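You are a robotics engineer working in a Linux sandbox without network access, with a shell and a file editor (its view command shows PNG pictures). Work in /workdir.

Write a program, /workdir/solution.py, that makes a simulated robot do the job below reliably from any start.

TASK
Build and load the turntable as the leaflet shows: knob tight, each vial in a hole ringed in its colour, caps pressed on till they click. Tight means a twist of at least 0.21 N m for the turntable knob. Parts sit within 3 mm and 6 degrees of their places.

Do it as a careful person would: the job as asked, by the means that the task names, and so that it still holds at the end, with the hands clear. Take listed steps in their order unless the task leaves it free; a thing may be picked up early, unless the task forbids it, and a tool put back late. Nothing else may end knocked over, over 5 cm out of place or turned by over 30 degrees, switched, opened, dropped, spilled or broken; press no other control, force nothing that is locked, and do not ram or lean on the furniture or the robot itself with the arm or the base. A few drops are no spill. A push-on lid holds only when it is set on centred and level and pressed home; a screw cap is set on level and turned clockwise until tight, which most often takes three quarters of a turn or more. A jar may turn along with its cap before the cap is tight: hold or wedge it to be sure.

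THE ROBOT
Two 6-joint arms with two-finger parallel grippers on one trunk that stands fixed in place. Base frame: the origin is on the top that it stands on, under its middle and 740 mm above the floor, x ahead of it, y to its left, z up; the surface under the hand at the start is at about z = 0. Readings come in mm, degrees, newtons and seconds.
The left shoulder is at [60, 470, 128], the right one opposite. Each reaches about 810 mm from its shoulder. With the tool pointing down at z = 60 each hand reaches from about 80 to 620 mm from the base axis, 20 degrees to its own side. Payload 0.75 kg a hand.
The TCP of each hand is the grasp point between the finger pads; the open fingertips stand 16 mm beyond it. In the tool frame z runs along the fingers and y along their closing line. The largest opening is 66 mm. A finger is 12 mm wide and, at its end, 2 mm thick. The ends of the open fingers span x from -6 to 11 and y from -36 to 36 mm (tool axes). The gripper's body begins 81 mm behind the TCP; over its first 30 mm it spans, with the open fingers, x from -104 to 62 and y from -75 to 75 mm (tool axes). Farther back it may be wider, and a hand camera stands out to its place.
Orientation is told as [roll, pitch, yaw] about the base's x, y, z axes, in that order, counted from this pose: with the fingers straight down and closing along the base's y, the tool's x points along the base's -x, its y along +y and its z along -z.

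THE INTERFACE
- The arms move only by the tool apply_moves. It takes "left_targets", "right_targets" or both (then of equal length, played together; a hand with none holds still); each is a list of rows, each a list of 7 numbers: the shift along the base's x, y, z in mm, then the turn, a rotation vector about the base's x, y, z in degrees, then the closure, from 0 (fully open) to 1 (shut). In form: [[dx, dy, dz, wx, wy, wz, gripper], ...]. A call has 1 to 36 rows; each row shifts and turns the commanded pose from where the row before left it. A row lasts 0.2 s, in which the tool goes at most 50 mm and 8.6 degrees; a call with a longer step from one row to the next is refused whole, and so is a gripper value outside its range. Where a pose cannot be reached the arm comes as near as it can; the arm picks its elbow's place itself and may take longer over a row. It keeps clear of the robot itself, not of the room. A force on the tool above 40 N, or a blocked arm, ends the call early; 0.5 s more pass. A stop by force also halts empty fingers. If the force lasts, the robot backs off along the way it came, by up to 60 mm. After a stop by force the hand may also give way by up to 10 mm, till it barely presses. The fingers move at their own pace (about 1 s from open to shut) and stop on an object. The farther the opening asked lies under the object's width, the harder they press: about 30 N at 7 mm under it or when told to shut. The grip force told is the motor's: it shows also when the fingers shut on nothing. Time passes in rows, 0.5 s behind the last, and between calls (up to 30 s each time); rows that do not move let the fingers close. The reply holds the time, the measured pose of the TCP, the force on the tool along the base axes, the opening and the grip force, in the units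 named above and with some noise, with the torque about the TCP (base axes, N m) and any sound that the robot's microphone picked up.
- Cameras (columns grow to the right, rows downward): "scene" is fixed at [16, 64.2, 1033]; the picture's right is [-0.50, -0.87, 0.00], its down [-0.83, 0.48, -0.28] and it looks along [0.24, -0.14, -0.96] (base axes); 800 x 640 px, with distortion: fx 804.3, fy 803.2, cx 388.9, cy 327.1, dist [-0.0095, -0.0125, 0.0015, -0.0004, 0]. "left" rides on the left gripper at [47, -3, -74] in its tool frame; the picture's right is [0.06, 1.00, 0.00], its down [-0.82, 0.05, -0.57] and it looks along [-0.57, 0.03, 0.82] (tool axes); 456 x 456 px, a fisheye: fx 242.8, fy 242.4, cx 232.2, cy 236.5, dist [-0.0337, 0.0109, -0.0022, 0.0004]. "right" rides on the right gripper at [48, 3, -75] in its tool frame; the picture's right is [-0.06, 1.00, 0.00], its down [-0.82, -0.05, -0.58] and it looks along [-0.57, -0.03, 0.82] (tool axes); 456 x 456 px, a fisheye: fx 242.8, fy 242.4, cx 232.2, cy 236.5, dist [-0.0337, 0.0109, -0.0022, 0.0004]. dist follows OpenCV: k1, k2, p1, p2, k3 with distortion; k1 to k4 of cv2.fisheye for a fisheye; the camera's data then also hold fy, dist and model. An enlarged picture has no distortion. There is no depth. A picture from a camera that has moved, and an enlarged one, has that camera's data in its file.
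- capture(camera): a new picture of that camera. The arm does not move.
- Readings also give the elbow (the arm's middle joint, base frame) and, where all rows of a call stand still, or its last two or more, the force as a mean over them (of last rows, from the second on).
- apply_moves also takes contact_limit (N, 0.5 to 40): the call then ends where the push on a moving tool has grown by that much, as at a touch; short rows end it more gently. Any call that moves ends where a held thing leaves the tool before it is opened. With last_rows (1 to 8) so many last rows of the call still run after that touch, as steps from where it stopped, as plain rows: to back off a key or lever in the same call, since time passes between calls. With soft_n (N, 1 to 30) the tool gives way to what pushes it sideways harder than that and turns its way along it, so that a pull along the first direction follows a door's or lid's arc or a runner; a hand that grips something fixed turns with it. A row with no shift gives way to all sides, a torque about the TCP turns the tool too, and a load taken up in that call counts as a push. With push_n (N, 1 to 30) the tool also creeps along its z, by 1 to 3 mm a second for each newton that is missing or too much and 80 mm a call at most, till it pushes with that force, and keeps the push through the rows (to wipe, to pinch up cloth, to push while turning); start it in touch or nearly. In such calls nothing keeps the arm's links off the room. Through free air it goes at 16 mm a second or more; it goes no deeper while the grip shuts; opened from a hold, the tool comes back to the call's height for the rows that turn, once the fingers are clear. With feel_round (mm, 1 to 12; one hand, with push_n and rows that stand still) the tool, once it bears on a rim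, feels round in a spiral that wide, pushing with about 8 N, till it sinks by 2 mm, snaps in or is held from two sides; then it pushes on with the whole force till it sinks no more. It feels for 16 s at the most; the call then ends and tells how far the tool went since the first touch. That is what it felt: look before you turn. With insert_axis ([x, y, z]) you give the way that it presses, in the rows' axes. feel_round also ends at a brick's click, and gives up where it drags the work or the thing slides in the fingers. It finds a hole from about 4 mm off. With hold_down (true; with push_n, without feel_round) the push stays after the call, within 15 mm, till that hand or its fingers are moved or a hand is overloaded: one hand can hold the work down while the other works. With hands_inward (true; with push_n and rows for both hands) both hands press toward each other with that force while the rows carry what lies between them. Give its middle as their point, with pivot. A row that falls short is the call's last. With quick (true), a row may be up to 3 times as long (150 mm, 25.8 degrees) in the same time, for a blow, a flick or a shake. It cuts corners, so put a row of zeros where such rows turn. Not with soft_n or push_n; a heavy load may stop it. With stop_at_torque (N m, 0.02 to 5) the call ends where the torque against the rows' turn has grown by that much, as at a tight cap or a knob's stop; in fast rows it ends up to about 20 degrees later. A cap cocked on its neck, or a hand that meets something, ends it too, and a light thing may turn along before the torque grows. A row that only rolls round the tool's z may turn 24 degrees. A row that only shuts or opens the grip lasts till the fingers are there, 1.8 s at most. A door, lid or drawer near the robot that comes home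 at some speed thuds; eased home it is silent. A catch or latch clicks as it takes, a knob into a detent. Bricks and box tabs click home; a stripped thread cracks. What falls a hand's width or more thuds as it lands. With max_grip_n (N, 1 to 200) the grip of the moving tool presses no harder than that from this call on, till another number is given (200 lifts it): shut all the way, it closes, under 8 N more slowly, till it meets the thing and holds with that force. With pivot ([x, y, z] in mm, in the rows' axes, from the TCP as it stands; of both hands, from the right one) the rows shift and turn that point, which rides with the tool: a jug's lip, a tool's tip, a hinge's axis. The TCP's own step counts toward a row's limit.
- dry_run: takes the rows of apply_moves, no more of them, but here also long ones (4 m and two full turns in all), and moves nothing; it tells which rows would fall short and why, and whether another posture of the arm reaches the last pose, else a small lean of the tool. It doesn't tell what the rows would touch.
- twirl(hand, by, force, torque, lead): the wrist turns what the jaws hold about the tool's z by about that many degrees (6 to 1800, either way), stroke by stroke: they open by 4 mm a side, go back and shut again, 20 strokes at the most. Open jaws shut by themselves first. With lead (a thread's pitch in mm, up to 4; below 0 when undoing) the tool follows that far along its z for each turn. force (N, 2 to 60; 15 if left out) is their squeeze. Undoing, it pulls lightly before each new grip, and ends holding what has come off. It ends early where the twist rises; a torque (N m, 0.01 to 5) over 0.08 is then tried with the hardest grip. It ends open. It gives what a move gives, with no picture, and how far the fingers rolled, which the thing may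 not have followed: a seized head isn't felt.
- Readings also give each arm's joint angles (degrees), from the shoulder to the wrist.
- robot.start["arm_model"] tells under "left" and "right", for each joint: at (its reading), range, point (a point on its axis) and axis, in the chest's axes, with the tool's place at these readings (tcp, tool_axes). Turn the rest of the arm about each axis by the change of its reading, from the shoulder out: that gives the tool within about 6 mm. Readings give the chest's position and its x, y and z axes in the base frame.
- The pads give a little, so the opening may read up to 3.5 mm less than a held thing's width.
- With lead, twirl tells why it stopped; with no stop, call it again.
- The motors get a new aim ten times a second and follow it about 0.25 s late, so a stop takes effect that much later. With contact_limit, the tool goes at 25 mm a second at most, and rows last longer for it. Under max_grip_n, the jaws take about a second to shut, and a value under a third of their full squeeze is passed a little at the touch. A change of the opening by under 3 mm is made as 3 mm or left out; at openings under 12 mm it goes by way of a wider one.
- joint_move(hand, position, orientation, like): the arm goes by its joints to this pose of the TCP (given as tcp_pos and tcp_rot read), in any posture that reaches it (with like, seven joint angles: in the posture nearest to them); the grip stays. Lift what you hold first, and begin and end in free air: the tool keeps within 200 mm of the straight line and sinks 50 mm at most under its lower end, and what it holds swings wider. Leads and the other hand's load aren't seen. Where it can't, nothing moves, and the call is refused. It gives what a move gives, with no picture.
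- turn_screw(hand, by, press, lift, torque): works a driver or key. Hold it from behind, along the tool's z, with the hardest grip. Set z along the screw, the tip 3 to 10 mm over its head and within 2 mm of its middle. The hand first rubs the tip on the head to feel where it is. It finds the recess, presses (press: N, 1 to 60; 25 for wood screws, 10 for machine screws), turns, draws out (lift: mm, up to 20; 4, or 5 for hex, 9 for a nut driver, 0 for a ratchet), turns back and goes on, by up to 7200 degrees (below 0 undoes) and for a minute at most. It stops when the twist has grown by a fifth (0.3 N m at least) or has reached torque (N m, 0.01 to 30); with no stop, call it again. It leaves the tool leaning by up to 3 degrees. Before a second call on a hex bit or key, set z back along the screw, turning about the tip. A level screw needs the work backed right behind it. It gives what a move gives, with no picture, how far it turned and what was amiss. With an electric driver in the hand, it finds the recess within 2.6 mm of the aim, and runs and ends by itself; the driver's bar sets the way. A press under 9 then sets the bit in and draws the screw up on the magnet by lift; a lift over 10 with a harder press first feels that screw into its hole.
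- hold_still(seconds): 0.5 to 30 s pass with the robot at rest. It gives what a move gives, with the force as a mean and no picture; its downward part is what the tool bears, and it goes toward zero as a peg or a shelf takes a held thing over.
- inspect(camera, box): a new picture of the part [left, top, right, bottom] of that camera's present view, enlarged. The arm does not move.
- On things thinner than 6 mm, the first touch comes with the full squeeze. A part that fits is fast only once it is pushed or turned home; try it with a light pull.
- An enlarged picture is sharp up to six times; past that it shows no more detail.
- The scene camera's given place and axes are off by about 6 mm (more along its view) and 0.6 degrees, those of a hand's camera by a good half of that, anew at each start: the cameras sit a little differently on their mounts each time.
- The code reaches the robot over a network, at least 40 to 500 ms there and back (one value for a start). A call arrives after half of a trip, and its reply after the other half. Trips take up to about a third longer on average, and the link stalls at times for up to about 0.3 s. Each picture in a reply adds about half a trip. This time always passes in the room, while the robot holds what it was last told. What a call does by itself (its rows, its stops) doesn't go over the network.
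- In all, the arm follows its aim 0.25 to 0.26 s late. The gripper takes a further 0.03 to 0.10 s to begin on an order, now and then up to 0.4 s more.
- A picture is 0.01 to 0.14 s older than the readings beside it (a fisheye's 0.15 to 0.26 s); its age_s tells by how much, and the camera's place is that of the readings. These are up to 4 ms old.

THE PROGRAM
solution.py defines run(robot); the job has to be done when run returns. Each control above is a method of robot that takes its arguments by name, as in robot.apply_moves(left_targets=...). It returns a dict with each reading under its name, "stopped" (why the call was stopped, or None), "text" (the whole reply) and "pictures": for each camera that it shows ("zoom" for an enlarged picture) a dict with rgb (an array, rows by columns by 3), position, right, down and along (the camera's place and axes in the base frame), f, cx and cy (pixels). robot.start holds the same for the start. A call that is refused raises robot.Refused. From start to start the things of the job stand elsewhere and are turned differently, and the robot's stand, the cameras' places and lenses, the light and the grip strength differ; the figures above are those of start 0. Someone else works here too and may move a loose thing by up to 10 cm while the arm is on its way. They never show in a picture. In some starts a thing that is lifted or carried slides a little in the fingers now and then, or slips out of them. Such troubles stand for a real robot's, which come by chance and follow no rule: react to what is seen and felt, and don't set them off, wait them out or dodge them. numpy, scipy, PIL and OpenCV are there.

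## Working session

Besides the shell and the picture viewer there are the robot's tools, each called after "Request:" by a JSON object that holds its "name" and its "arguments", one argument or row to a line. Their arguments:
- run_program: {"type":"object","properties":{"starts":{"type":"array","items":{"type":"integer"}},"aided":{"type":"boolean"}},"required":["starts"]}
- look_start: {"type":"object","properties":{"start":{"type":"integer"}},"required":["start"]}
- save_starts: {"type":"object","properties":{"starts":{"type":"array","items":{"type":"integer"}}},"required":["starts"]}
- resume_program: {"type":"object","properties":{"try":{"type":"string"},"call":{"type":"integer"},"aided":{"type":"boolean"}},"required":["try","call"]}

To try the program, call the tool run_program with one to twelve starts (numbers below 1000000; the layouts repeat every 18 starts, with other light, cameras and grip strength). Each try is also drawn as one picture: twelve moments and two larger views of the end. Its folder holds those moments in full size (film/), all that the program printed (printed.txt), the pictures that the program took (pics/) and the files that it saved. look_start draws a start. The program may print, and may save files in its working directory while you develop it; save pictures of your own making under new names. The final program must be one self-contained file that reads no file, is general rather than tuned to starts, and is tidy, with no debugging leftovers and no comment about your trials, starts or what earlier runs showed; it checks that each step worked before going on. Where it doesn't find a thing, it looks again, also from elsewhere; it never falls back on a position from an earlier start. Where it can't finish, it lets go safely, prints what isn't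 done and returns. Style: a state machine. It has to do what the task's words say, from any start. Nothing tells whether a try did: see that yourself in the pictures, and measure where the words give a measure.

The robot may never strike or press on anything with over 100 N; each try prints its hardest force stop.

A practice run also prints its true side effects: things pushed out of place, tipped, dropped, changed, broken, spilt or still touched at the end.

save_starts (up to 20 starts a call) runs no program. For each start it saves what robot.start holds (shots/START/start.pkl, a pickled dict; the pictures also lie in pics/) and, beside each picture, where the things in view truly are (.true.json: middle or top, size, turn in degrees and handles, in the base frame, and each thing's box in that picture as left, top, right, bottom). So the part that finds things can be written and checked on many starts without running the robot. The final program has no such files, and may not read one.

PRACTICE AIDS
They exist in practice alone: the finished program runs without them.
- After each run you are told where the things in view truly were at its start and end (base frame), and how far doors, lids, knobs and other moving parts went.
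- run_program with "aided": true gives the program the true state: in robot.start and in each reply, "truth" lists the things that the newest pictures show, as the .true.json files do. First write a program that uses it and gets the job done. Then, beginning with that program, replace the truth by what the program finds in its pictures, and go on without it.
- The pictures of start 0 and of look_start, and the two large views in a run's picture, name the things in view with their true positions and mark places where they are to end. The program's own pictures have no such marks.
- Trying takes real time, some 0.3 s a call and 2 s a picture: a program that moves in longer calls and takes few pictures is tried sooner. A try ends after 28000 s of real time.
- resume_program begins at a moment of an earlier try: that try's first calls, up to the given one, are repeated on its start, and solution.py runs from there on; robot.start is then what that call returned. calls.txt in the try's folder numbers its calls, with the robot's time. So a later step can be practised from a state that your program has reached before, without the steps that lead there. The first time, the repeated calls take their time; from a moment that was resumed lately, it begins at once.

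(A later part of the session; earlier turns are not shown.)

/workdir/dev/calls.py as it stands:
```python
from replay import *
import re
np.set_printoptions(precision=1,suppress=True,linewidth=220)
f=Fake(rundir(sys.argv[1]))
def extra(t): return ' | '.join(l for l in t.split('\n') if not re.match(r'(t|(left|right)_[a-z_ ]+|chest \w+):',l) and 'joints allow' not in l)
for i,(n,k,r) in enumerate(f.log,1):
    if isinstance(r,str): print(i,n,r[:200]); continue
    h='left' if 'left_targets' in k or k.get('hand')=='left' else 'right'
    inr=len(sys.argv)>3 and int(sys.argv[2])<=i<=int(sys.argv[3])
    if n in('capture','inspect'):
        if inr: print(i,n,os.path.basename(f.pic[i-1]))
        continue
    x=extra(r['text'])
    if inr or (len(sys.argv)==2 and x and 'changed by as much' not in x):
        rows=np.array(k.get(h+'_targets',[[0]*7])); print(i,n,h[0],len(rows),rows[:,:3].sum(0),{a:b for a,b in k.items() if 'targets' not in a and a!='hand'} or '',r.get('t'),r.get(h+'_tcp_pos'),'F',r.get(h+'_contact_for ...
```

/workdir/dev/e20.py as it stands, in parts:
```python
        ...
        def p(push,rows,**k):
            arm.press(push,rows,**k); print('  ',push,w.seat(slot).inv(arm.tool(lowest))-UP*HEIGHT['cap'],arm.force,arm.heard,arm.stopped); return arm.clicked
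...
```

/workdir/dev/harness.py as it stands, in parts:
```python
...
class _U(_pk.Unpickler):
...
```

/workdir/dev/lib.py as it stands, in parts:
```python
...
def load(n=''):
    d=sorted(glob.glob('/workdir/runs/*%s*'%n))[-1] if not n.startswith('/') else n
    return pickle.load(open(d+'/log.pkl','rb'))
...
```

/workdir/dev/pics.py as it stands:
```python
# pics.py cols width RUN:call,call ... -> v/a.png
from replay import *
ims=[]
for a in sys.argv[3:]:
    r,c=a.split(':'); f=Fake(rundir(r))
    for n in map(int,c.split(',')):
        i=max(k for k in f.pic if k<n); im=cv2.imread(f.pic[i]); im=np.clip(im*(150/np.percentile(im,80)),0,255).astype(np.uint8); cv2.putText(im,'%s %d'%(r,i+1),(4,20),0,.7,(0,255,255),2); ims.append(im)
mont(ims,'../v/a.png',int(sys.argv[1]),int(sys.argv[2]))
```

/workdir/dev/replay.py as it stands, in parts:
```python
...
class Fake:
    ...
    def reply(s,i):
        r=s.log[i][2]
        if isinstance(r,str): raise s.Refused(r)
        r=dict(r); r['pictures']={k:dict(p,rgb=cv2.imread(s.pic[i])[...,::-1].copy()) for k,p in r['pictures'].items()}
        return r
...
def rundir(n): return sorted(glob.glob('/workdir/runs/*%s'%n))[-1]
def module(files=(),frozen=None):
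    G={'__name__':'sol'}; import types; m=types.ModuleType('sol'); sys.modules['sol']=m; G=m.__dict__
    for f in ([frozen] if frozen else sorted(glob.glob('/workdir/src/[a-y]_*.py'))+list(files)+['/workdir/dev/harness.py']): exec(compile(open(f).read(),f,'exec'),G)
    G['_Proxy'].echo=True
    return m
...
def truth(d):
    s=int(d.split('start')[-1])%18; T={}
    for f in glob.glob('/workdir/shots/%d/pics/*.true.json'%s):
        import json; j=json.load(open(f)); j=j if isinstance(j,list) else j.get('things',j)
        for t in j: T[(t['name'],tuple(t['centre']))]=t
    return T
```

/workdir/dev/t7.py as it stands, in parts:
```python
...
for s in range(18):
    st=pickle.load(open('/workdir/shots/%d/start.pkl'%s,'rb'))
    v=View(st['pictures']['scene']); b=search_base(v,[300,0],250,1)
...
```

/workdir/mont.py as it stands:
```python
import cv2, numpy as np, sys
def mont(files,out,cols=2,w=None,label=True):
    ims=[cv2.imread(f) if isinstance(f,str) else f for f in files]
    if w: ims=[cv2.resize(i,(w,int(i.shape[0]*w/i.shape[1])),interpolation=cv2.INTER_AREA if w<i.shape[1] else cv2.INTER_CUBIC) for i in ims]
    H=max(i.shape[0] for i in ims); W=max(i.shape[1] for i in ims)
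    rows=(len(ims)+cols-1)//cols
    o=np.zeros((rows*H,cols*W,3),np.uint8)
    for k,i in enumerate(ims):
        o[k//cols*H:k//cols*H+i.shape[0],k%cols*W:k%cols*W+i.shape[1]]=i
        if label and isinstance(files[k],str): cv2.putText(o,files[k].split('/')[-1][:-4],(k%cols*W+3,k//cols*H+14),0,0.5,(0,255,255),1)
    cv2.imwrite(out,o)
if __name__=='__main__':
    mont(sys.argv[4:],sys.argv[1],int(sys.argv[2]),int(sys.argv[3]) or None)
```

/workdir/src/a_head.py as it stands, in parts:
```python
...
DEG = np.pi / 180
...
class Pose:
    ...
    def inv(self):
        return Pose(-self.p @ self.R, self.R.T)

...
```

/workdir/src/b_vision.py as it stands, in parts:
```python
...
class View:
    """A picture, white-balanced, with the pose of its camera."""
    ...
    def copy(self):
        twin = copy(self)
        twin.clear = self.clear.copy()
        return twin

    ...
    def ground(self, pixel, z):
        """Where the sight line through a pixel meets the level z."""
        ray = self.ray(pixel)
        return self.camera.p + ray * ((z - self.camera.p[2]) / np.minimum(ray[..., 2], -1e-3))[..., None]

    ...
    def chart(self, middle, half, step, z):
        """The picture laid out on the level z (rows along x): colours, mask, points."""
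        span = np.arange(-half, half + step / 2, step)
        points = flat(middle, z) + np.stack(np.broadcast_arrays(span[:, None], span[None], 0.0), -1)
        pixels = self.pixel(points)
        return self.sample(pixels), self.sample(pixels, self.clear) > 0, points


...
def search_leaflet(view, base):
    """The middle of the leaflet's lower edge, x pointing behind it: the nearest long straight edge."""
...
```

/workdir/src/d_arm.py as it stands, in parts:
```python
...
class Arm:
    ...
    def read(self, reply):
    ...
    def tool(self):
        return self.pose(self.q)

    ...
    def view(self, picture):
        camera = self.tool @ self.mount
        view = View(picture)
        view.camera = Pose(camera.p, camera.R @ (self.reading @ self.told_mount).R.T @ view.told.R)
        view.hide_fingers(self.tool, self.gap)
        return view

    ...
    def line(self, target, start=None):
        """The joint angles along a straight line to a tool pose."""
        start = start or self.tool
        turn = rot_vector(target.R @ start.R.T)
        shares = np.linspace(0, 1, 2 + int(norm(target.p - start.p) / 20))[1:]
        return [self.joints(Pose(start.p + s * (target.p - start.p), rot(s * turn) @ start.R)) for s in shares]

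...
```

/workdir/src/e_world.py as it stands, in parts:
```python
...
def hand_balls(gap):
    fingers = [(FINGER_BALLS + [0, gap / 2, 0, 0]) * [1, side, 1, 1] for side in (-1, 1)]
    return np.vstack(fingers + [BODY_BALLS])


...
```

```bash
cd /workdir; sed -n '223,304p' runs/022_start12/dbg.txt | cut -c1-170 | grep -v align; cd dev; python3 calls.py 022_start12 486 500 | cut -c1-330
```

```text
[422] == cap in hole 1 right 19.0 1.3 [ 429.7 -144.1   -0.0]
[425] locate cap [-0.3  0.8 -0.4] 1.0 40
[428] settle [-1.2  0.8 -1.0]
[429] settle [-0.2  0.6  1.0]
[430] gripped 19.3 33.0
[433] turntable [-0.7  0.2 -0.1] [ 0.0 -0.3  0.0] 0.9 82
[436] hold [ 0.6 -0.3  0.5] [ 0.1 -0.5 -0.0] 1.0 40
[436] turntable [-0.2 -0.5 -0.0] [ 0.0  0.1 -0.1] 0.84 82
[447] entry [2.7 1.2 5.0]  [-3.0 -4.8 -0.7]
[448] bear 4 [ 6.2  1.6 -1.0]  [-1.4 -2.2  5.1] 
[448] state press_cap
[451] turntable [ 0.3  0.1 -0.2] [0.0 0.0 0.0] 0.87 82
[452] in place [-0.3 -0.2 -0.7] 1.0 40
[454] settle [-0.7  0.7 -3.5]
[455] settle [-0.1  1.0  5.3]
[456] settle [-0.2 -0.2 -3.9]
[457] settle [ 0.0 -0.6 -0.1]
[458] press 4 [ 5.5 -0.4 -0.7] [1.2 0.6 9.3]  
[459] press 18 [ 5.4 -0.4 -2.2] [ 1.3  4.7 17.7] snap 
[463] turntable [-0.1  0.3  0.2] [0.0 0.0 0.0] 0.9 81
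[464] in place [ 1.1  0.7 -1.2] 1.0 40
[464] == cap in hole 2 left 0.0 0.0 [172.6 -23.7  -0.0]
[468] locate cap [0.4 0.0 0.4] 1.0 40
[471] settle [ 1.3  0.3 -0.6]
[472] settle [ 0.2 -0.1  0.9]
[473] gripped 19.3 33.3
[476] turntable [-1.0  0.0 -0.8] [-0.1 -0.1  0.1] 1.0 74
[479] hold [0.0 0.1 0.6] [-0.2  0.2 -0.0] 1.0 40
[479] turntable [-0.2 -0.2  0.1] [0.0 0.1 0.0] 0.97 73
[487] entry [-0.5 -0.5  6.1]  [-0.8  1.0 -0.2]
[488] bear 4 [-0.0 -1.7 -0.2]  [-0.9  2.0  3.6] 
[488] state press_cap
[491] turntable [ 0.3 -0.3  0.0] [ 0.0 -0.0  0.0] 0.98 98
[492] in place [-0.2 -1.0  0.2] 1.0 40
[494] settle [ 0.0 -0.0 -0.4]
[495] press 4 [ 0.0 -2.1 -0.1] [-1.4  1.9  5.7]  
[496] press 18 [-0.2 -1.6 -0.4] [ 1.0  0.0 19.9]  
[497] press 24 [-0.3 -1.7 -0.5] [-0.1 -1.2 27.3]  
[498] press 30 [-0.2 -2.0 -0.5] [-0.4 -0.2 33.5]  
[502] turntable [-0.1  0.5 -0.0] [-0.0 -0.0 -0.1] 0.98 99
[503] in place [-0.0 -0.7  0.3] 1.0 40
[505] settle [-0.7  0.9 -4.7]
[506] settle [ 0.1  0.5 -3.4]
[507] settle [ 1.5 -1.7  0.2]
[508] settle [ 0.2  0.8 -1.3]
[509] press 4 [ 0.6 -3.9  0.2] [ 0.0 -0.5 10.0]  
[510] press 18 [ 0.5 -2.8 -0.1] [ 1.9 -0.9 19.1]  
[511] press 24 [ 0.6 -3.3 -0.2] [-0.2  0.2 26.3]  
[512] press 30 [ 0.6 -3.6 -0.2] [ 0.6  0.0 32.8]  
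[516] turntable [ 0.1 -0.4  0.0] [ 0.0  0.0 -0.0] 0.97 99
[517] in place [-0.0 -0.2  0.4] 1.0 40
[519] settle [-0.2  0.3 -4.8]
[520] settle [-0.5  0.5 -4.5]
[521] settle [ 0.5  0.7 -0.5]
[522] press 4 [ 0.5 -3.1  0.2] [ 1.8 -2.5  6.2]  
[523] press 18 [ 0.4 -2.1  0.2] [-0.3 -1.0 19.4]  
[524] press 24 [ 0.3 -2.6  0.1] [-1.5 -0.4 26.5]  
[525] press 30 [ 0.3 -2.6  0.0] [ 0.5  0.2 34.2]  
[528] TROUBLE the cap does not click  
[528] state recover
[530] state search
[530] search 0 ['cap'] None
[530] state search
[530] search 1 ['cap'] None
486 apply_moves l 6 [ -3.4   2.2 -21.5]  947.9 [368.6, 60.7, 95.8] F [-0.8, 1.0, 0.7] 19.3 
487 apply_moves l 7 [-0.3  0.4 -9.6] {'contact_limit': 14.0} 950.0 [368.3, 61.1, 87.1] F [-0.8, 1.0, -0.2] 19.3 
488 apply_moves l 11 [0. 0. 0.] {'push_n': 4, 'insert_axis': [-0.0, -0.0, -1.0]} 952.8 [369.3, 60.4, 80.8] F [-0.9, 2.0, 3.6] 19.3 
489 apply_moves l 1 [0. 0. 0.]  953.8 [368.4, 61.4, 80.1] F [-2.2, 2.5, -0.1] 28.3 heard: snap
490 apply_moves l 7 [ 0.8 -0.8 39.8]  955.9 [368.3, 61.0, 103.7] F [1.5, -1.0, -1.3] 28.3 
491 capture 544_left.png
492 inspect 545_zoom.png
493 apply_moves l 1 [0. 0. 0.]  957.6 [368.0, 61.0, 105.2] F [0.2, 0.0, -1.7] 0.0 
494 apply_moves l 10 [  1.1   2.2 -27.6] {'contact_limit': 11.0} 960.3 [369.2, 60.7, 94.8] F [-0.8, -1.3, 1.1] 0.0 
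495 apply_moves l 7 [0. 0. 0.] {'push_n': 4, 'insert_axis': [-0.0, -0.0, -1.0]} 962.3 [369.9, 60.0, 89.9] F [-1.4, 1.9, 5.7] 0.0 
496 apply_moves l 10 [0. 0. 0.] {'push_n': 18, 'insert_axis': [-0.17773391413162412, 0.23460028205000463, -0.9557056887083548]} 965.0 [369.1, 60.6, 89.7] F [1.0, 0.0, 19.9] 0.0 
497 apply_moves l 8 [0. 0. 0.] {'push_n': 24, 'insert_axis': [-0.18323276821759182, 0.2426183439319417, -0.9526605333690698]} 967.2 [368.9, 60.7, 89.7] F [-0.1, -1.2, 27.3] 0.0 
498 apply_moves l 8 [0. 0. 0.] {'push_n': 30, 'insert_axis': [-0.18554746154676302, 0.24600612742822733, -0.9513428008774332]} 969.5 [369.0, 60.6, 89.7] F [-0.4, -0.2, 33.5] 0.0 
499 apply_moves l 1 [ 0.3 -0.4  9. ]  970.3 [368.5, 61.9, 90.0] F [0.2, -1.6, 23.8] 0.0 
500 apply_moves l 7 [ 0.3 -0.1 33.7]  972.3 [363.3, 69.6, 94.2] F [-1.9, 2.5, -0.3] 0.0 
```

```bash
cd /workdir/dev; cat replay.py | head -40; cat > t20.py <<'E'
from replay import *
import glob,collections,pickle
c=collections.Counter()
for d in sorted(glob.glob('/workdir/runs/02[12]*')):
    st,log=pickle.load(open(d+'/calls.pkl','rb'))
    for i,(n,k,r) in enumerate(log,1):
        if isinstance(r,str): continue
        if 'heard' in r['text']:
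            c[n,str(r.get('heard'))]+=1
            if r.get('heard')!='snap': print(d[-12:],i,n,r.get('heard'))
print(c)
print([ (k,v) for k,v in log[0][2].items() if k!='pictures'])
E
python3 t20.py | cut -c1-1500; grep -n "TROUBLE" ../runs/022_start14/dbg.txt | head -20
```

```text
"""replay logged replies through the current code: replay(run_dir, extra_files, hook)"""
import glob,pickle,sys,os,cv2,numpy as np
sys.path.insert(0,'/workdir')
from mont import mont
class Done(BaseException): pass
class Fake:
    class Refused(Exception): pass
    def __init__(s,d):
        s.d=d; s.start,s.log=pickle.load(open(d+'/calls.pkl','rb')); s.i=0; s.stop=10**9
        s.pics=sorted((f for f in glob.glob(d+'/pics/*.png') if not os.path.basename(f).startswith('000_')),key=lambda f:int(os.path.basename(f).split('_')[0]))
        s.pic={}; k=0
        for i,(n,kw,r) in enumerate(s.log):
            if isinstance(r,dict) and r['pictures']: s.pic[i]=s.pics[k]; k+=1
    def reply(s,i):
        r=s.log[i][2]
        if isinstance(r,str): raise s.Refused(r)
        r=dict(r); r['pictures']={k:dict(p,rgb=cv2.imread(s.pic[i])[...,::-1].copy()) for k,p in r['pictures'].items()}
        return r
    def __getattr__(s,n):
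        def g(**k):
            if s.i>=min(len(s.log),s.stop): raise Done
            if s.log[s.i][0]!=n: print('DIVERGED at',s.i,n,s.log[s.i][0]); raise Done
            s.i+=1; return s.reply(s.i-1)
        return g
def rundir(n): return sorted(glob.glob('/workdir/runs/*%s'%n))[-1]
def module(files=(),frozen=None):
    G={'__name__':'sol'}; import types; m=types.ModuleType('sol'); sys.modules['sol']=m; G=m.__dict__
    for f in ([frozen] if frozen else sorted(glob.glob('/workdir/src/[a-y]_*.py'))+list(files)+['/workdir/dev/harness.py']): exec(compile(open(f).read(),f,'exec'),G)
    G['_Proxy'].echo=True
    return m
def play(m,d,stop=10**9,echo=False):
    f=Fake(d); f.stop=stop; m._Proxy.log.clear(); m._DBG.clear()
    if not echo: m.dbg=lambda *a:None
    try: m.run(f)
    except Done: pass
    return f
def truth(d):
    s=int(d.split('start')[-1])%18; T={}
    for f in glob.glob('/workdir/shots/%d/pics/*.true.json'%s):
        import json; j=json.load(open(f)); j=j if isinstance(j,list) else j.get('things',j)
Counter({('apply_moves', 'snap'): 29})
[('stopped', None), ('text', "t: 3.1\nleft_tcp_pos: [249.9, 455.5, 260.2]\nleft_tcp_rot: [-0.5, -0.7, -4.8]\nleft_contact_force: [1.4, -0.4, 1.4]\nleft_wrist_torque: [-0.01, 0.11, 0.02]\nleft_finger_gap: 66.1\nleft_grasp_force: 0.0\nleft_joint angles: [3.9, -32.0, 0.0, 113.2, 0.5, 98.1, -0.9]\nleft_elbow: [-48.1, 477.0, 414.0]\nright_tcp_pos: [269.9, -228.3, 333.8]\nright_tcp_rot: [-0.5, 0.6, 0.2]\nright_contact_force: [-0.3, 1.3, 0.9]\nright_wrist_torque: [-0.03, -0.02, -0.01]\nright_finger_gap: 66.1\nright_grasp_force: 0.1\nright_joint angles: [49.0, -3.5, 0.0, 73.6, 0.1, 110.7, 48.8]\nright_elbow: [87.0, -439.1, 431.0]\nleft joints allow a turn about the tool's z of: [170.0, -170.0]\nchest position: [0.0, 0.1, 127.9]\nchest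 axes: [[1.0, 0.0, 0.0], [0.0, 1.0, 0.0], [0.0, 0.0, 1.0]]"), ('t', 3.1), ('left_tcp_pos', [249.9, 455.5, 260.2]), ('left_tcp_rot', [-0.5, -0.7, -4.8]), ('left_contact_force', [1.4, -0.4, 1.4]), ('left_wrist_torque', [-0.01, 0.11, 0.02]), ('left_finger_gap', 66.1), ('left_grasp_force', 0.0), ('left_joint angles', [3.9, -32.0, 0.0, 113.2, 0.5, 98.1, -0.9]), ('left_elbow', [-48.1, 477.0, 414.0]), ('right_tcp_pos', [269.9, -228.3, 333.8]), ('right_tcp_rot', [-0.5, 0.6, 0.2]), ('right_contact_force', [-0.3, 1.3, 0.9]), ('right_wrist_torque', [-0.03, -0.02, -0.01]), ('right_finger_gap', 66.1), ('right_grasp_force', 0.1), ('right_joint angles', [49.0, -3.5, 0.0, 73.6, 0.1, 110.7, 48.8]), ('right_elbow', [87.0, -439.1, 431.0]), ("left joints allow a turn about 
359:[599] TROUBLE the cap does not click  
365:[643] TROUBLE the right arm was stopped on its way stopped in row 18: the force on the tool passed its limit at 43 N (the readings are from after the stop) 
417:[796] TROUBLE the cap in hole 4 does not go in  
466:[853] TROUBLE the cap in hole 4 does not go in  
475:[862] TROUBLE something is in the way of the cap  
481:[869] TROUBLE something is in the way of the cap  
488:[877] TROUBLE something is in the way of the cap  
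494:[884] TROUBLE something is in the way of the cap  
500:[891] TROUBLE something is in the way of the cap  
506:[898] TROUBLE something is in the way of the cap  
512:[905] TROUBLE something is in the way of the cap  
518:[912] TROUBLE something is in the way of the cap  
524:[919] TROUBLE something is in the way of the cap  
530:[926] TROUBLE something is in the way of the cap  
536:[933] TROUBLE something is in the way of the cap  
542:[940] TROUBLE something is in the way of the cap  
548:[947] TROUBLE something is in the way of the cap  
554:[954] TROUBLE something is in the way of the cap  
560:[961] TROUBLE something is in the way of the cap  
566:[968] TROUBLE something is in the way of the cap  
```

```bash
cd /workdir/dev; sed -n '355,368p' ../runs/022_start14/dbg.txt | cut -c1-200; python3 calls.py 022_start14 636 646 | cut -c1-400; python3 - <<'E'
from replay import *
f=Fake(rundir('022_start14'))
np.set_printoptions(precision=1,suppress=True,linewidth=220)
for i in (640,641,642,643,644):
    n,k,r=f.log[i-1]
    print(i,n,[ (a,r.get(a)) for a in ('right_tcp_pos','right_tcp_rot','right_joint angles','right_elbow','left_tcp_pos')])
n,k,r=f.log[642]; p=np.array(f.log[640][2]['right_tcp_pos']) if 'right_tcp_pos' in f.log[640][2] else 0
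print(p+np.cumsum(np.array(k['right_targets'])[:,:3],0))
E
python3 pics.py 3 420 022_start14:642,646,1
```

```text
[593] press 4 [-1.8  2.0  0.1] [ 1.5 -4.6  4.7]  
[594] press 18 [-1.3  1.5 -0.4] [ 1.0 -3.0 17.7]  
[595] press 24 [-1.4  1.6 -0.6] [ 1.4 -3.1 25.7]  
[596] press 30 [-1.7  2.1 -0.6] [ 0.1 -0.4 33.2]  
[599] TROUBLE the cap does not click  
[599] state recover
[601] state search
[601] search 0 ['cap'] None
[601] state search
[601] search 1 ['cap'] None
[643] TROUBLE the right arm was stopped on its way stopped in row 18: the force on the tool passed its limit at 43 N (the readings are from after the stop) 
[643] state recover
[645] state search
[645] search 1 ['cap'] None
636 capture 695_right.png
637 apply_moves r 12 [232.8 166.2   3. ]  1331.3 [539.8, -365.5, 153.3] F [-4.4, -0.9, -0.3] 43.9 
638 capture 697_right.png
639 apply_moves r 9 [  3.3 104.    5.1]  1334.5 [543.3, -264.8, 158.1] F [-4.6, -2.0, -1.5] 43.9 
640 capture 699_right.png
641 apply_moves r 19 [-130.9  124.1  -11.1]  1339.7 [412.9, -138.8, 152.8] F [0.7, 0.3, 0.7] 43.9 
642 capture 701_right.png
643 apply_moves r 21 [ 217.6 -211.8   10. ]  1344.7 [626.8, -365.5, 174.2] F [1.2, 0.3, 1.8] 43.9 stops so far: 1, the hardest at 43 N | stopped in row 18 (right hand): the force on the tool passed its limit at 43 N (the readings are from after the stop); the commanded pose is now the measured one
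644 apply_moves r 1 [0. 0. 0.]  1345.9 [625.1, -365.1, 176.2] F [-6.0, -1.3, -2.9] 56.1 stops so far: 1, the hardest at 43 N
645 apply_moves r 11 [-26.6  -4.5  68.9]  1348.9 [602.7, -368.9, 229.9] F [1.1, 0.3, -1.8] 56.1 stops so far: 1, the hardest at 43 N
646 apply_moves r 9 [-10.9  47.7 -97.2]  1351.5 [587.4, -319.7, 150.2] F [-6.9, -2.3, -2.3] 56.1 stops so far: 1, the hardest at 43 N
640 capture [('right_tcp_pos', None), ('right_tcp_rot', None), ('right_joint angles', None), ('right_elbow', None), ('left_tcp_pos', None)]
641 apply_moves [('right_tcp_pos', [412.9, -138.8, 152.8]), ('right_tcp_rot', [1.3, -2.0, 99.2]), ('right_joint angles', [42.2, 25.9, 0.0, 67.9, 2.4, 86.3, -57.3]), ('right_elbow', [197.2, -346.2, 372.0]), ('left_tcp_pos', [251.3, 450.5, 252.3])]
642 capture [('right_tcp_pos', None), ('right_tcp_rot', None), ('right_joint angles', None), ('right_elbow', None), ('left_tcp_pos', None)]
643 apply_moves [('right_tcp_pos', [626.8, -365.5, 174.2]), ('right_tcp_rot', [-0.4, -12.5, 48.3]), ('right_joint angles', [7.7, 43.2, 0.0, 34.6, 7.8, 92.4, -39.6]), ('right_elbow', [307.1, -436.2, 305.9]), ('left_tcp_pos', [251.3, 450.6, 252.3])]
644 apply_moves [('right_tcp_pos', [625.1, -365.1, 176.2]), ('right_tcp_rot', [-0.1, -12.3, 47.7]), ('right_joint angles', [7.8, 43.1, 0.0, 34.3, 7.8, 93.0, -38.8]), ('right_elbow', [306.0, -436.1, 306.1]), ('left_tcp_pos', [251.3, 450.5, 252.3])]
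[[ 412.5 -139.1  188.7]
 [ 413.1 -138.5  196.3]
 [ 412.7 -139.   216. ]
 [ 412.3 -139.5  235.6]
 [ 443.8 -162.3  235.9]
 [ 473.8 -188.2  236.2]
 [ 501.9 -217.   236.5]
 [ 527.9 -248.7  236.7]
 [ 551.4 -283.1  237. ]
 [ 572.2 -319.9  237.3]
 [ 590.  -359.   237.6]
 [ 596.7 -357.2  218.4]
 [ 604.8 -355.6  203.4]
 [ 614.3 -353.8  192.7]
 [ 622.4 -352.2  177.7]
 [ 630.5 -350.6  162.8]
 [ 630.5 -350.6  162.8]
 [ 630.5 -350.6  162.8]
 [ 630.5 -350.6  162.8]
 [ 630.5 -350.6  162.8]
 [ 630.5 -350.6  162.8]]Traceback (most recent call last):
  File "/workdir/dev/pics.py", line 7, in <module>
    i=max(k for k in f.pic if k<n); im=cv2.imread(f.pic[i]); im=np.clip(im*(150/np.percentile(im,80)),0,255).astype(np.uint8); cv2.putText(im,'%s %d'%(r,i+1),(4,20),0,.7,(0,255,255),2); ims.append(im)
ValueError: max() iterable argument is empty
```

```bash
cd /workdir/dev; python3 pics.py 3 420 022_start14:638,647,640; ls ../runs/022_start14/film; python3 - <<'E'
from replay import *
import pickle
m=module()
class R: pass
u=m._U(open(glob.glob('/workdir/runs/022_start14/snap/645_*')[0],'rb')); u.robot=None; job=u.load()
print(job.world.leaflet.p, job.world.leaflet.yaw/m.DEG, job.world.leaflet_doubt, job.world.leaflet.inv([626,-365,174]))
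E
```

```text
00_0s.png
01_49s.png
02_123s.png
03_194s.png
04_309s.png
05_500s.png
06_775s.png
07_961s.png
08_1186s.png
09_1458s.png
10_1901s.png
11_2306s.png
[473.9  43.8   0.0] -1.7643552586802567 5.0 [ 164.6 -403.9  174.0]
```

View /workdir/v/a.png

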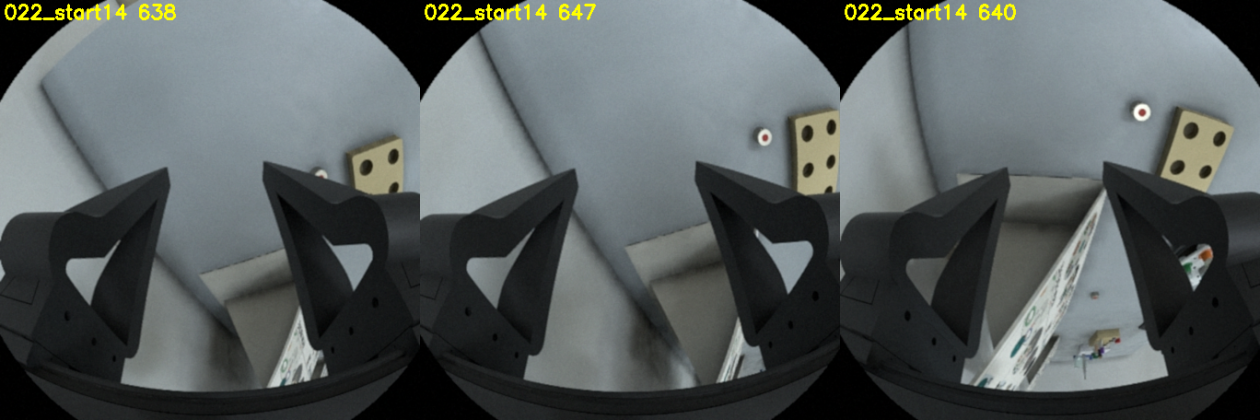

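```bash
cd /workdir/dev; sed -n '40,60p' replay.py; cat lib.py | head -40; python3 - <<'E'
from replay import *
m=module()
u=m._U(open(glob.glob('/workdir/runs/022_start14/snap/645_*')[0],'rb')); u.robot=None; job=u.load()
f=Fake(rundir('022_start14'))
arm=job.arms[1]
for mv,pic,px in ((646,647,[(66,40),(150,172),(230,275)]),(637,638,[(45,88),(115,200)]),(639,640,[(72,60),(90,160)])):
    arm.read(f.reply(mv-1)); v=arm.view(f.reply(pic-1)['pictures']['right'])
    g=v.ground(np.array(px,float),0); print(g, job.world.leaflet.inv(g))
arm.read(f.reply(642)); b=m.hand_balls(44); P=arm.tool(b[:,:3]); print((P[:,0]+b[:,3]).max(), P[(P[:,0]+b[:,3]).argmax()])
for s in range(18):
    T=truth('start%d'%s)
    L=[(k,v) for k,v in T.items() if 'leaflet' in k]
    P=np.array([v.get('middle',v.get('top')) for k,v in T.items() if any(w in k for w in('vial','cap','spacer','knob','plate')) and 'rack' not in k])
    print(s,[(v.get('middle'),v.get('size'),v.get('turn')) for k,v in L],P[:,0].min(),P[:,0].max(),P[:,1].min(),P[:,1].max())
E
```

```text
        import json; j=json.load(open(f)); j=j if isinstance(j,list) else j.get('things',j)
        for t in j: T[(t['name'],tuple(t['centre']))]=t
    return T
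import glob,pickle,sys,time
for f in sorted(glob.glob('/workdir/src/[a-y]_*.py')): exec(compile(open(f).read(),f,'exec'))
np.set_printoptions(precision=2,suppress=True,linewidth=220,sign=' ',floatmode='fixed')
def load(n=''):
    d=sorted(glob.glob('/workdir/runs/*%s*'%n))[-1] if not n.startswith('/') else n
    return pickle.load(open(d+'/log.pkl','rb'))
def overlay(view,items=(),sc=2,mask=True):
    im=np.clip(view.image[...,::-1],0,255).astype(np.uint8)
    im=cv2.resize(im,None,fx=sc,fy=sc,interpolation=cv2.INTER_CUBIC)
    if mask:
        cs,_=cv2.findContours(cv2.resize(view.clear,None,fx=sc,fy=sc,interpolation=cv2.INTER_NEAREST),cv2.RETR_LIST,cv2.CHAIN_APPROX_SIMPLE); cv2.drawContours(im,cs,-1,(0,200,200),1)
    for shape,pose in items:
        rows=shape(pose.inv(view.camera.p)); fin=max(1.5,.5*view.scale(pose.p))
        t,n,seen,found=find_edges(view,rows,pose,fin); u=view.pixel(pose(rows[:,:3])); ok=found&(np.abs(((t-u)*n).sum(1))<.6*fin)
        for p,s,o in zip((u+.5)*sc-.5,seen,ok):
            if s: cv2.circle(im,(int(p[0]*16),int(p[1]*16)),20,(0,255,0) if o else (255,0,255),-1,cv2.LINE_AA,4)
    return im
sys.path.insert(0,'/workdir')
from mont import mont
import json
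def loadpic(f):
    p=json.load(open(f+'.json')); p['rgb']=cv2.imread(f+'.png')[...,::-1].copy(); return p
def fits(pat='*'):
    for f in sorted(glob.glob('/tmp/fits_%s.pkl'%pat)):
        for e in pickle.load(open(f,'rb')):
            v=View.__new__(View); v.__dict__.update(e['view']); v.image=v.image.astype(np.float32); v.camera=Pose(*v.camera)
            k=e['kind']; e.update(run=f[10:-4],view=v,guess=Pose(*e['guess']),fit=Pose(*e['fit']),shape=base_shape if k=='base' else plate_shape(e['colours'],k=='plate') if k in('plate','mounted') else SHAPES[k])
            yield e
[[ 694.1 -501.5   -0.0]
 [ 675.4 -319.7    0.0]
 [ 652.2 -158.0   -0.0]] [[ 236.9 -538.2   -0.0]
 [ 212.6 -357.1    0.0]
 [ 184.4 -196.2   -0.0]]
[[ 690.3 -530.8    0.0]
 [ 688.1 -365.6    0.0]] [[ 233.9 -567.7    0.0]
 [ 226.6 -402.6    0.0]]
[[ 696.9 -332.7   -0.0]
 [ 697.0 -215.3    0.0]] [[ 234.4 -369.5   -0.0]
 [ 230.9 -252.1    0.0]]
692.9747103168781 [ 663.0 -321.7  303.1]Traceback (most recent call last):
  File "<stdin>", line 14, in <module>
IndexError: too many indices for array: array is 1-dimensional, but 2 were indexed
```

```bash
cd /workdir/dev; python3 - <<'E'
from replay import *
np.set_printoptions(precision=0,suppress=True)
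T=truth('start3'); print(list(T.values())[0]); print(sorted(set(k[0] for k in T)))
for s in range(18):
    T=truth('start%d'%s)
    L=[v for k,v in T.items() if 'leaflet' in k[0] or 'instr' in k[0]]
    P=np.array([k[1] for k,v in T.items() if any(w in k[0] for w in('vial','cap','spacer','knob','plate')) and 'rack' not in k[0]])
    print(s,[(v.get('centre'),v.get('size')) for v in L],P[:,0].min(),P[:,0].max(),P[:,1].min(),P[:,1].max(),[k[1] for k in T if 'base' in k[0]][:1])
E
```

```text
{'name': 'turntable base', 'centre': [281.0, -23.0, 35.0], 'size': [164.0, 164.0, 69.0], 'yaw': -88.0, 'tilt': 0, 'foot_top_z': [0.0, 69.0], 'box': [64, 4, 225, 158]}
['blue banded vial', 'brass spacer', 'green banded vial', 'hole plate', 'orange banded vial', 'snap cap', 'turntable base', 'turntable knob']
0 [] 63.0 481.0 -450.0 227.0 [(352.0, -14.0, 35.0)]
1 [] 87.0 493.0 -362.0 389.0 [(347.0, -35.0, 35.0)]
2 [] 104.0 631.0 -374.0 270.0 [(328.0, -25.0, 35.0)]
3 [] -13.0 544.0 -326.0 284.0 [(281.0, -23.0, 35.0)]
4 [] 78.0 589.0 -475.0 228.0 [(330.0, -90.0, 35.0)]
5 [] 146.0 591.0 -395.0 338.0 [(343.0, -62.0, 35.0)]
6 [] -34.0 469.0 -417.0 365.0 [(206.0, -60.0, 35.0)]
7 [] 74.0 467.0 -441.0 261.0 [(272.0, -77.0, 35.0)]
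8 [] 48.0 487.0 -423.0 264.0 [(350.0, -49.0, 35.0)]
9 [] 114.0 556.0 -424.0 244.0 [(310.0, -17.0, 35.0)]
10 [] 83.0 579.0 -476.0 126.0 [(350.0, -136.0, 35.0)]
11 [] 95.0 563.0 -375.0 305.0 [(274.0, -37.0, 35.0)]
12 [] 76.0 543.0 -436.0 230.0 [(355.0, 5.0, 35.0)]
13 [] -18.0 443.0 -404.0 296.0 [(288.0, -28.0, 35.0)]
14 [] 70.0 464.0 -320.0 293.0 [(281.0, 36.0, 35.0)]
15 [] 50.0 515.0 -479.0 213.0 [(316.0, -166.0, 35.0)]
16 [] 79.0 566.0 -455.0 221.0 [(305.0, -109.0, 35.0)]
17 [] 145.0 577.0 -531.0 121.0 [(334.0, -139.0, 35.0)]
```

```bash
cd /workdir/dev; ls ../shots/3 ../shots/3/pics; cat > t21.py <<'E'
from lib import *
from replay import truth
ims=[]
for s in (2,4,5,6,10,13,14,17):
    st=pickle.load(open('/workdir/shots/%d/start.pkl'%s,'rb')); v=View(st['pictures']['scene'])
    b=np.array([k[1] for k in truth('start%d'%s) if 'base' in k[0]][0]); L=search_leaflet(v,b)
    c,m,P=v.chart([400,-150],600,3.0,0.0)
    im=np.clip(c[::-1,::-1,::-1]*m[::-1,::-1,None]*150/v.level,0,255).astype(np.uint8).copy()
    def px(p): return (int((450-p[1])/3),int((1000-p[0])/3))
    if L:
        for d,col in((0,(0,255,0)),(200,(0,0,255))): cv2.line(im,px(L([d,-700,0])),px(L([d,500,0])),col,1)
        print(s,L.p,L.yaw/DEG)
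    cv2.putText(im,str(s),(4,20),0,.7,(0,255,255),2); ims.append(im)
mont(ims,'../v/a.png',4,400)
E
python3 t21.py
```

```text
../shots/3:
pics
start.pkl

../shots/3/pics:
000_left.json
000_left.png
000_left.true.json
000_right.json
000_right.png
000_right.true.json
000_scene.json
000_scene.png
000_scene.true.json
2 [ 512.13  125.57    0.00] -3.0
4 [525.50 -35.10   0.00] -1.5
5 [ 506.31   87.39    0.00] -2.0
6 [ 404.26   51.44    0.00] -4.0
10 [522.40 -42.98   0.00] 1.0
13 [ 470.00   47.00    0.00] 0.0
14 [ 459.40   48.83    0.00] -1.5
17 [512.56 -43.64   0.00] -1.5
```

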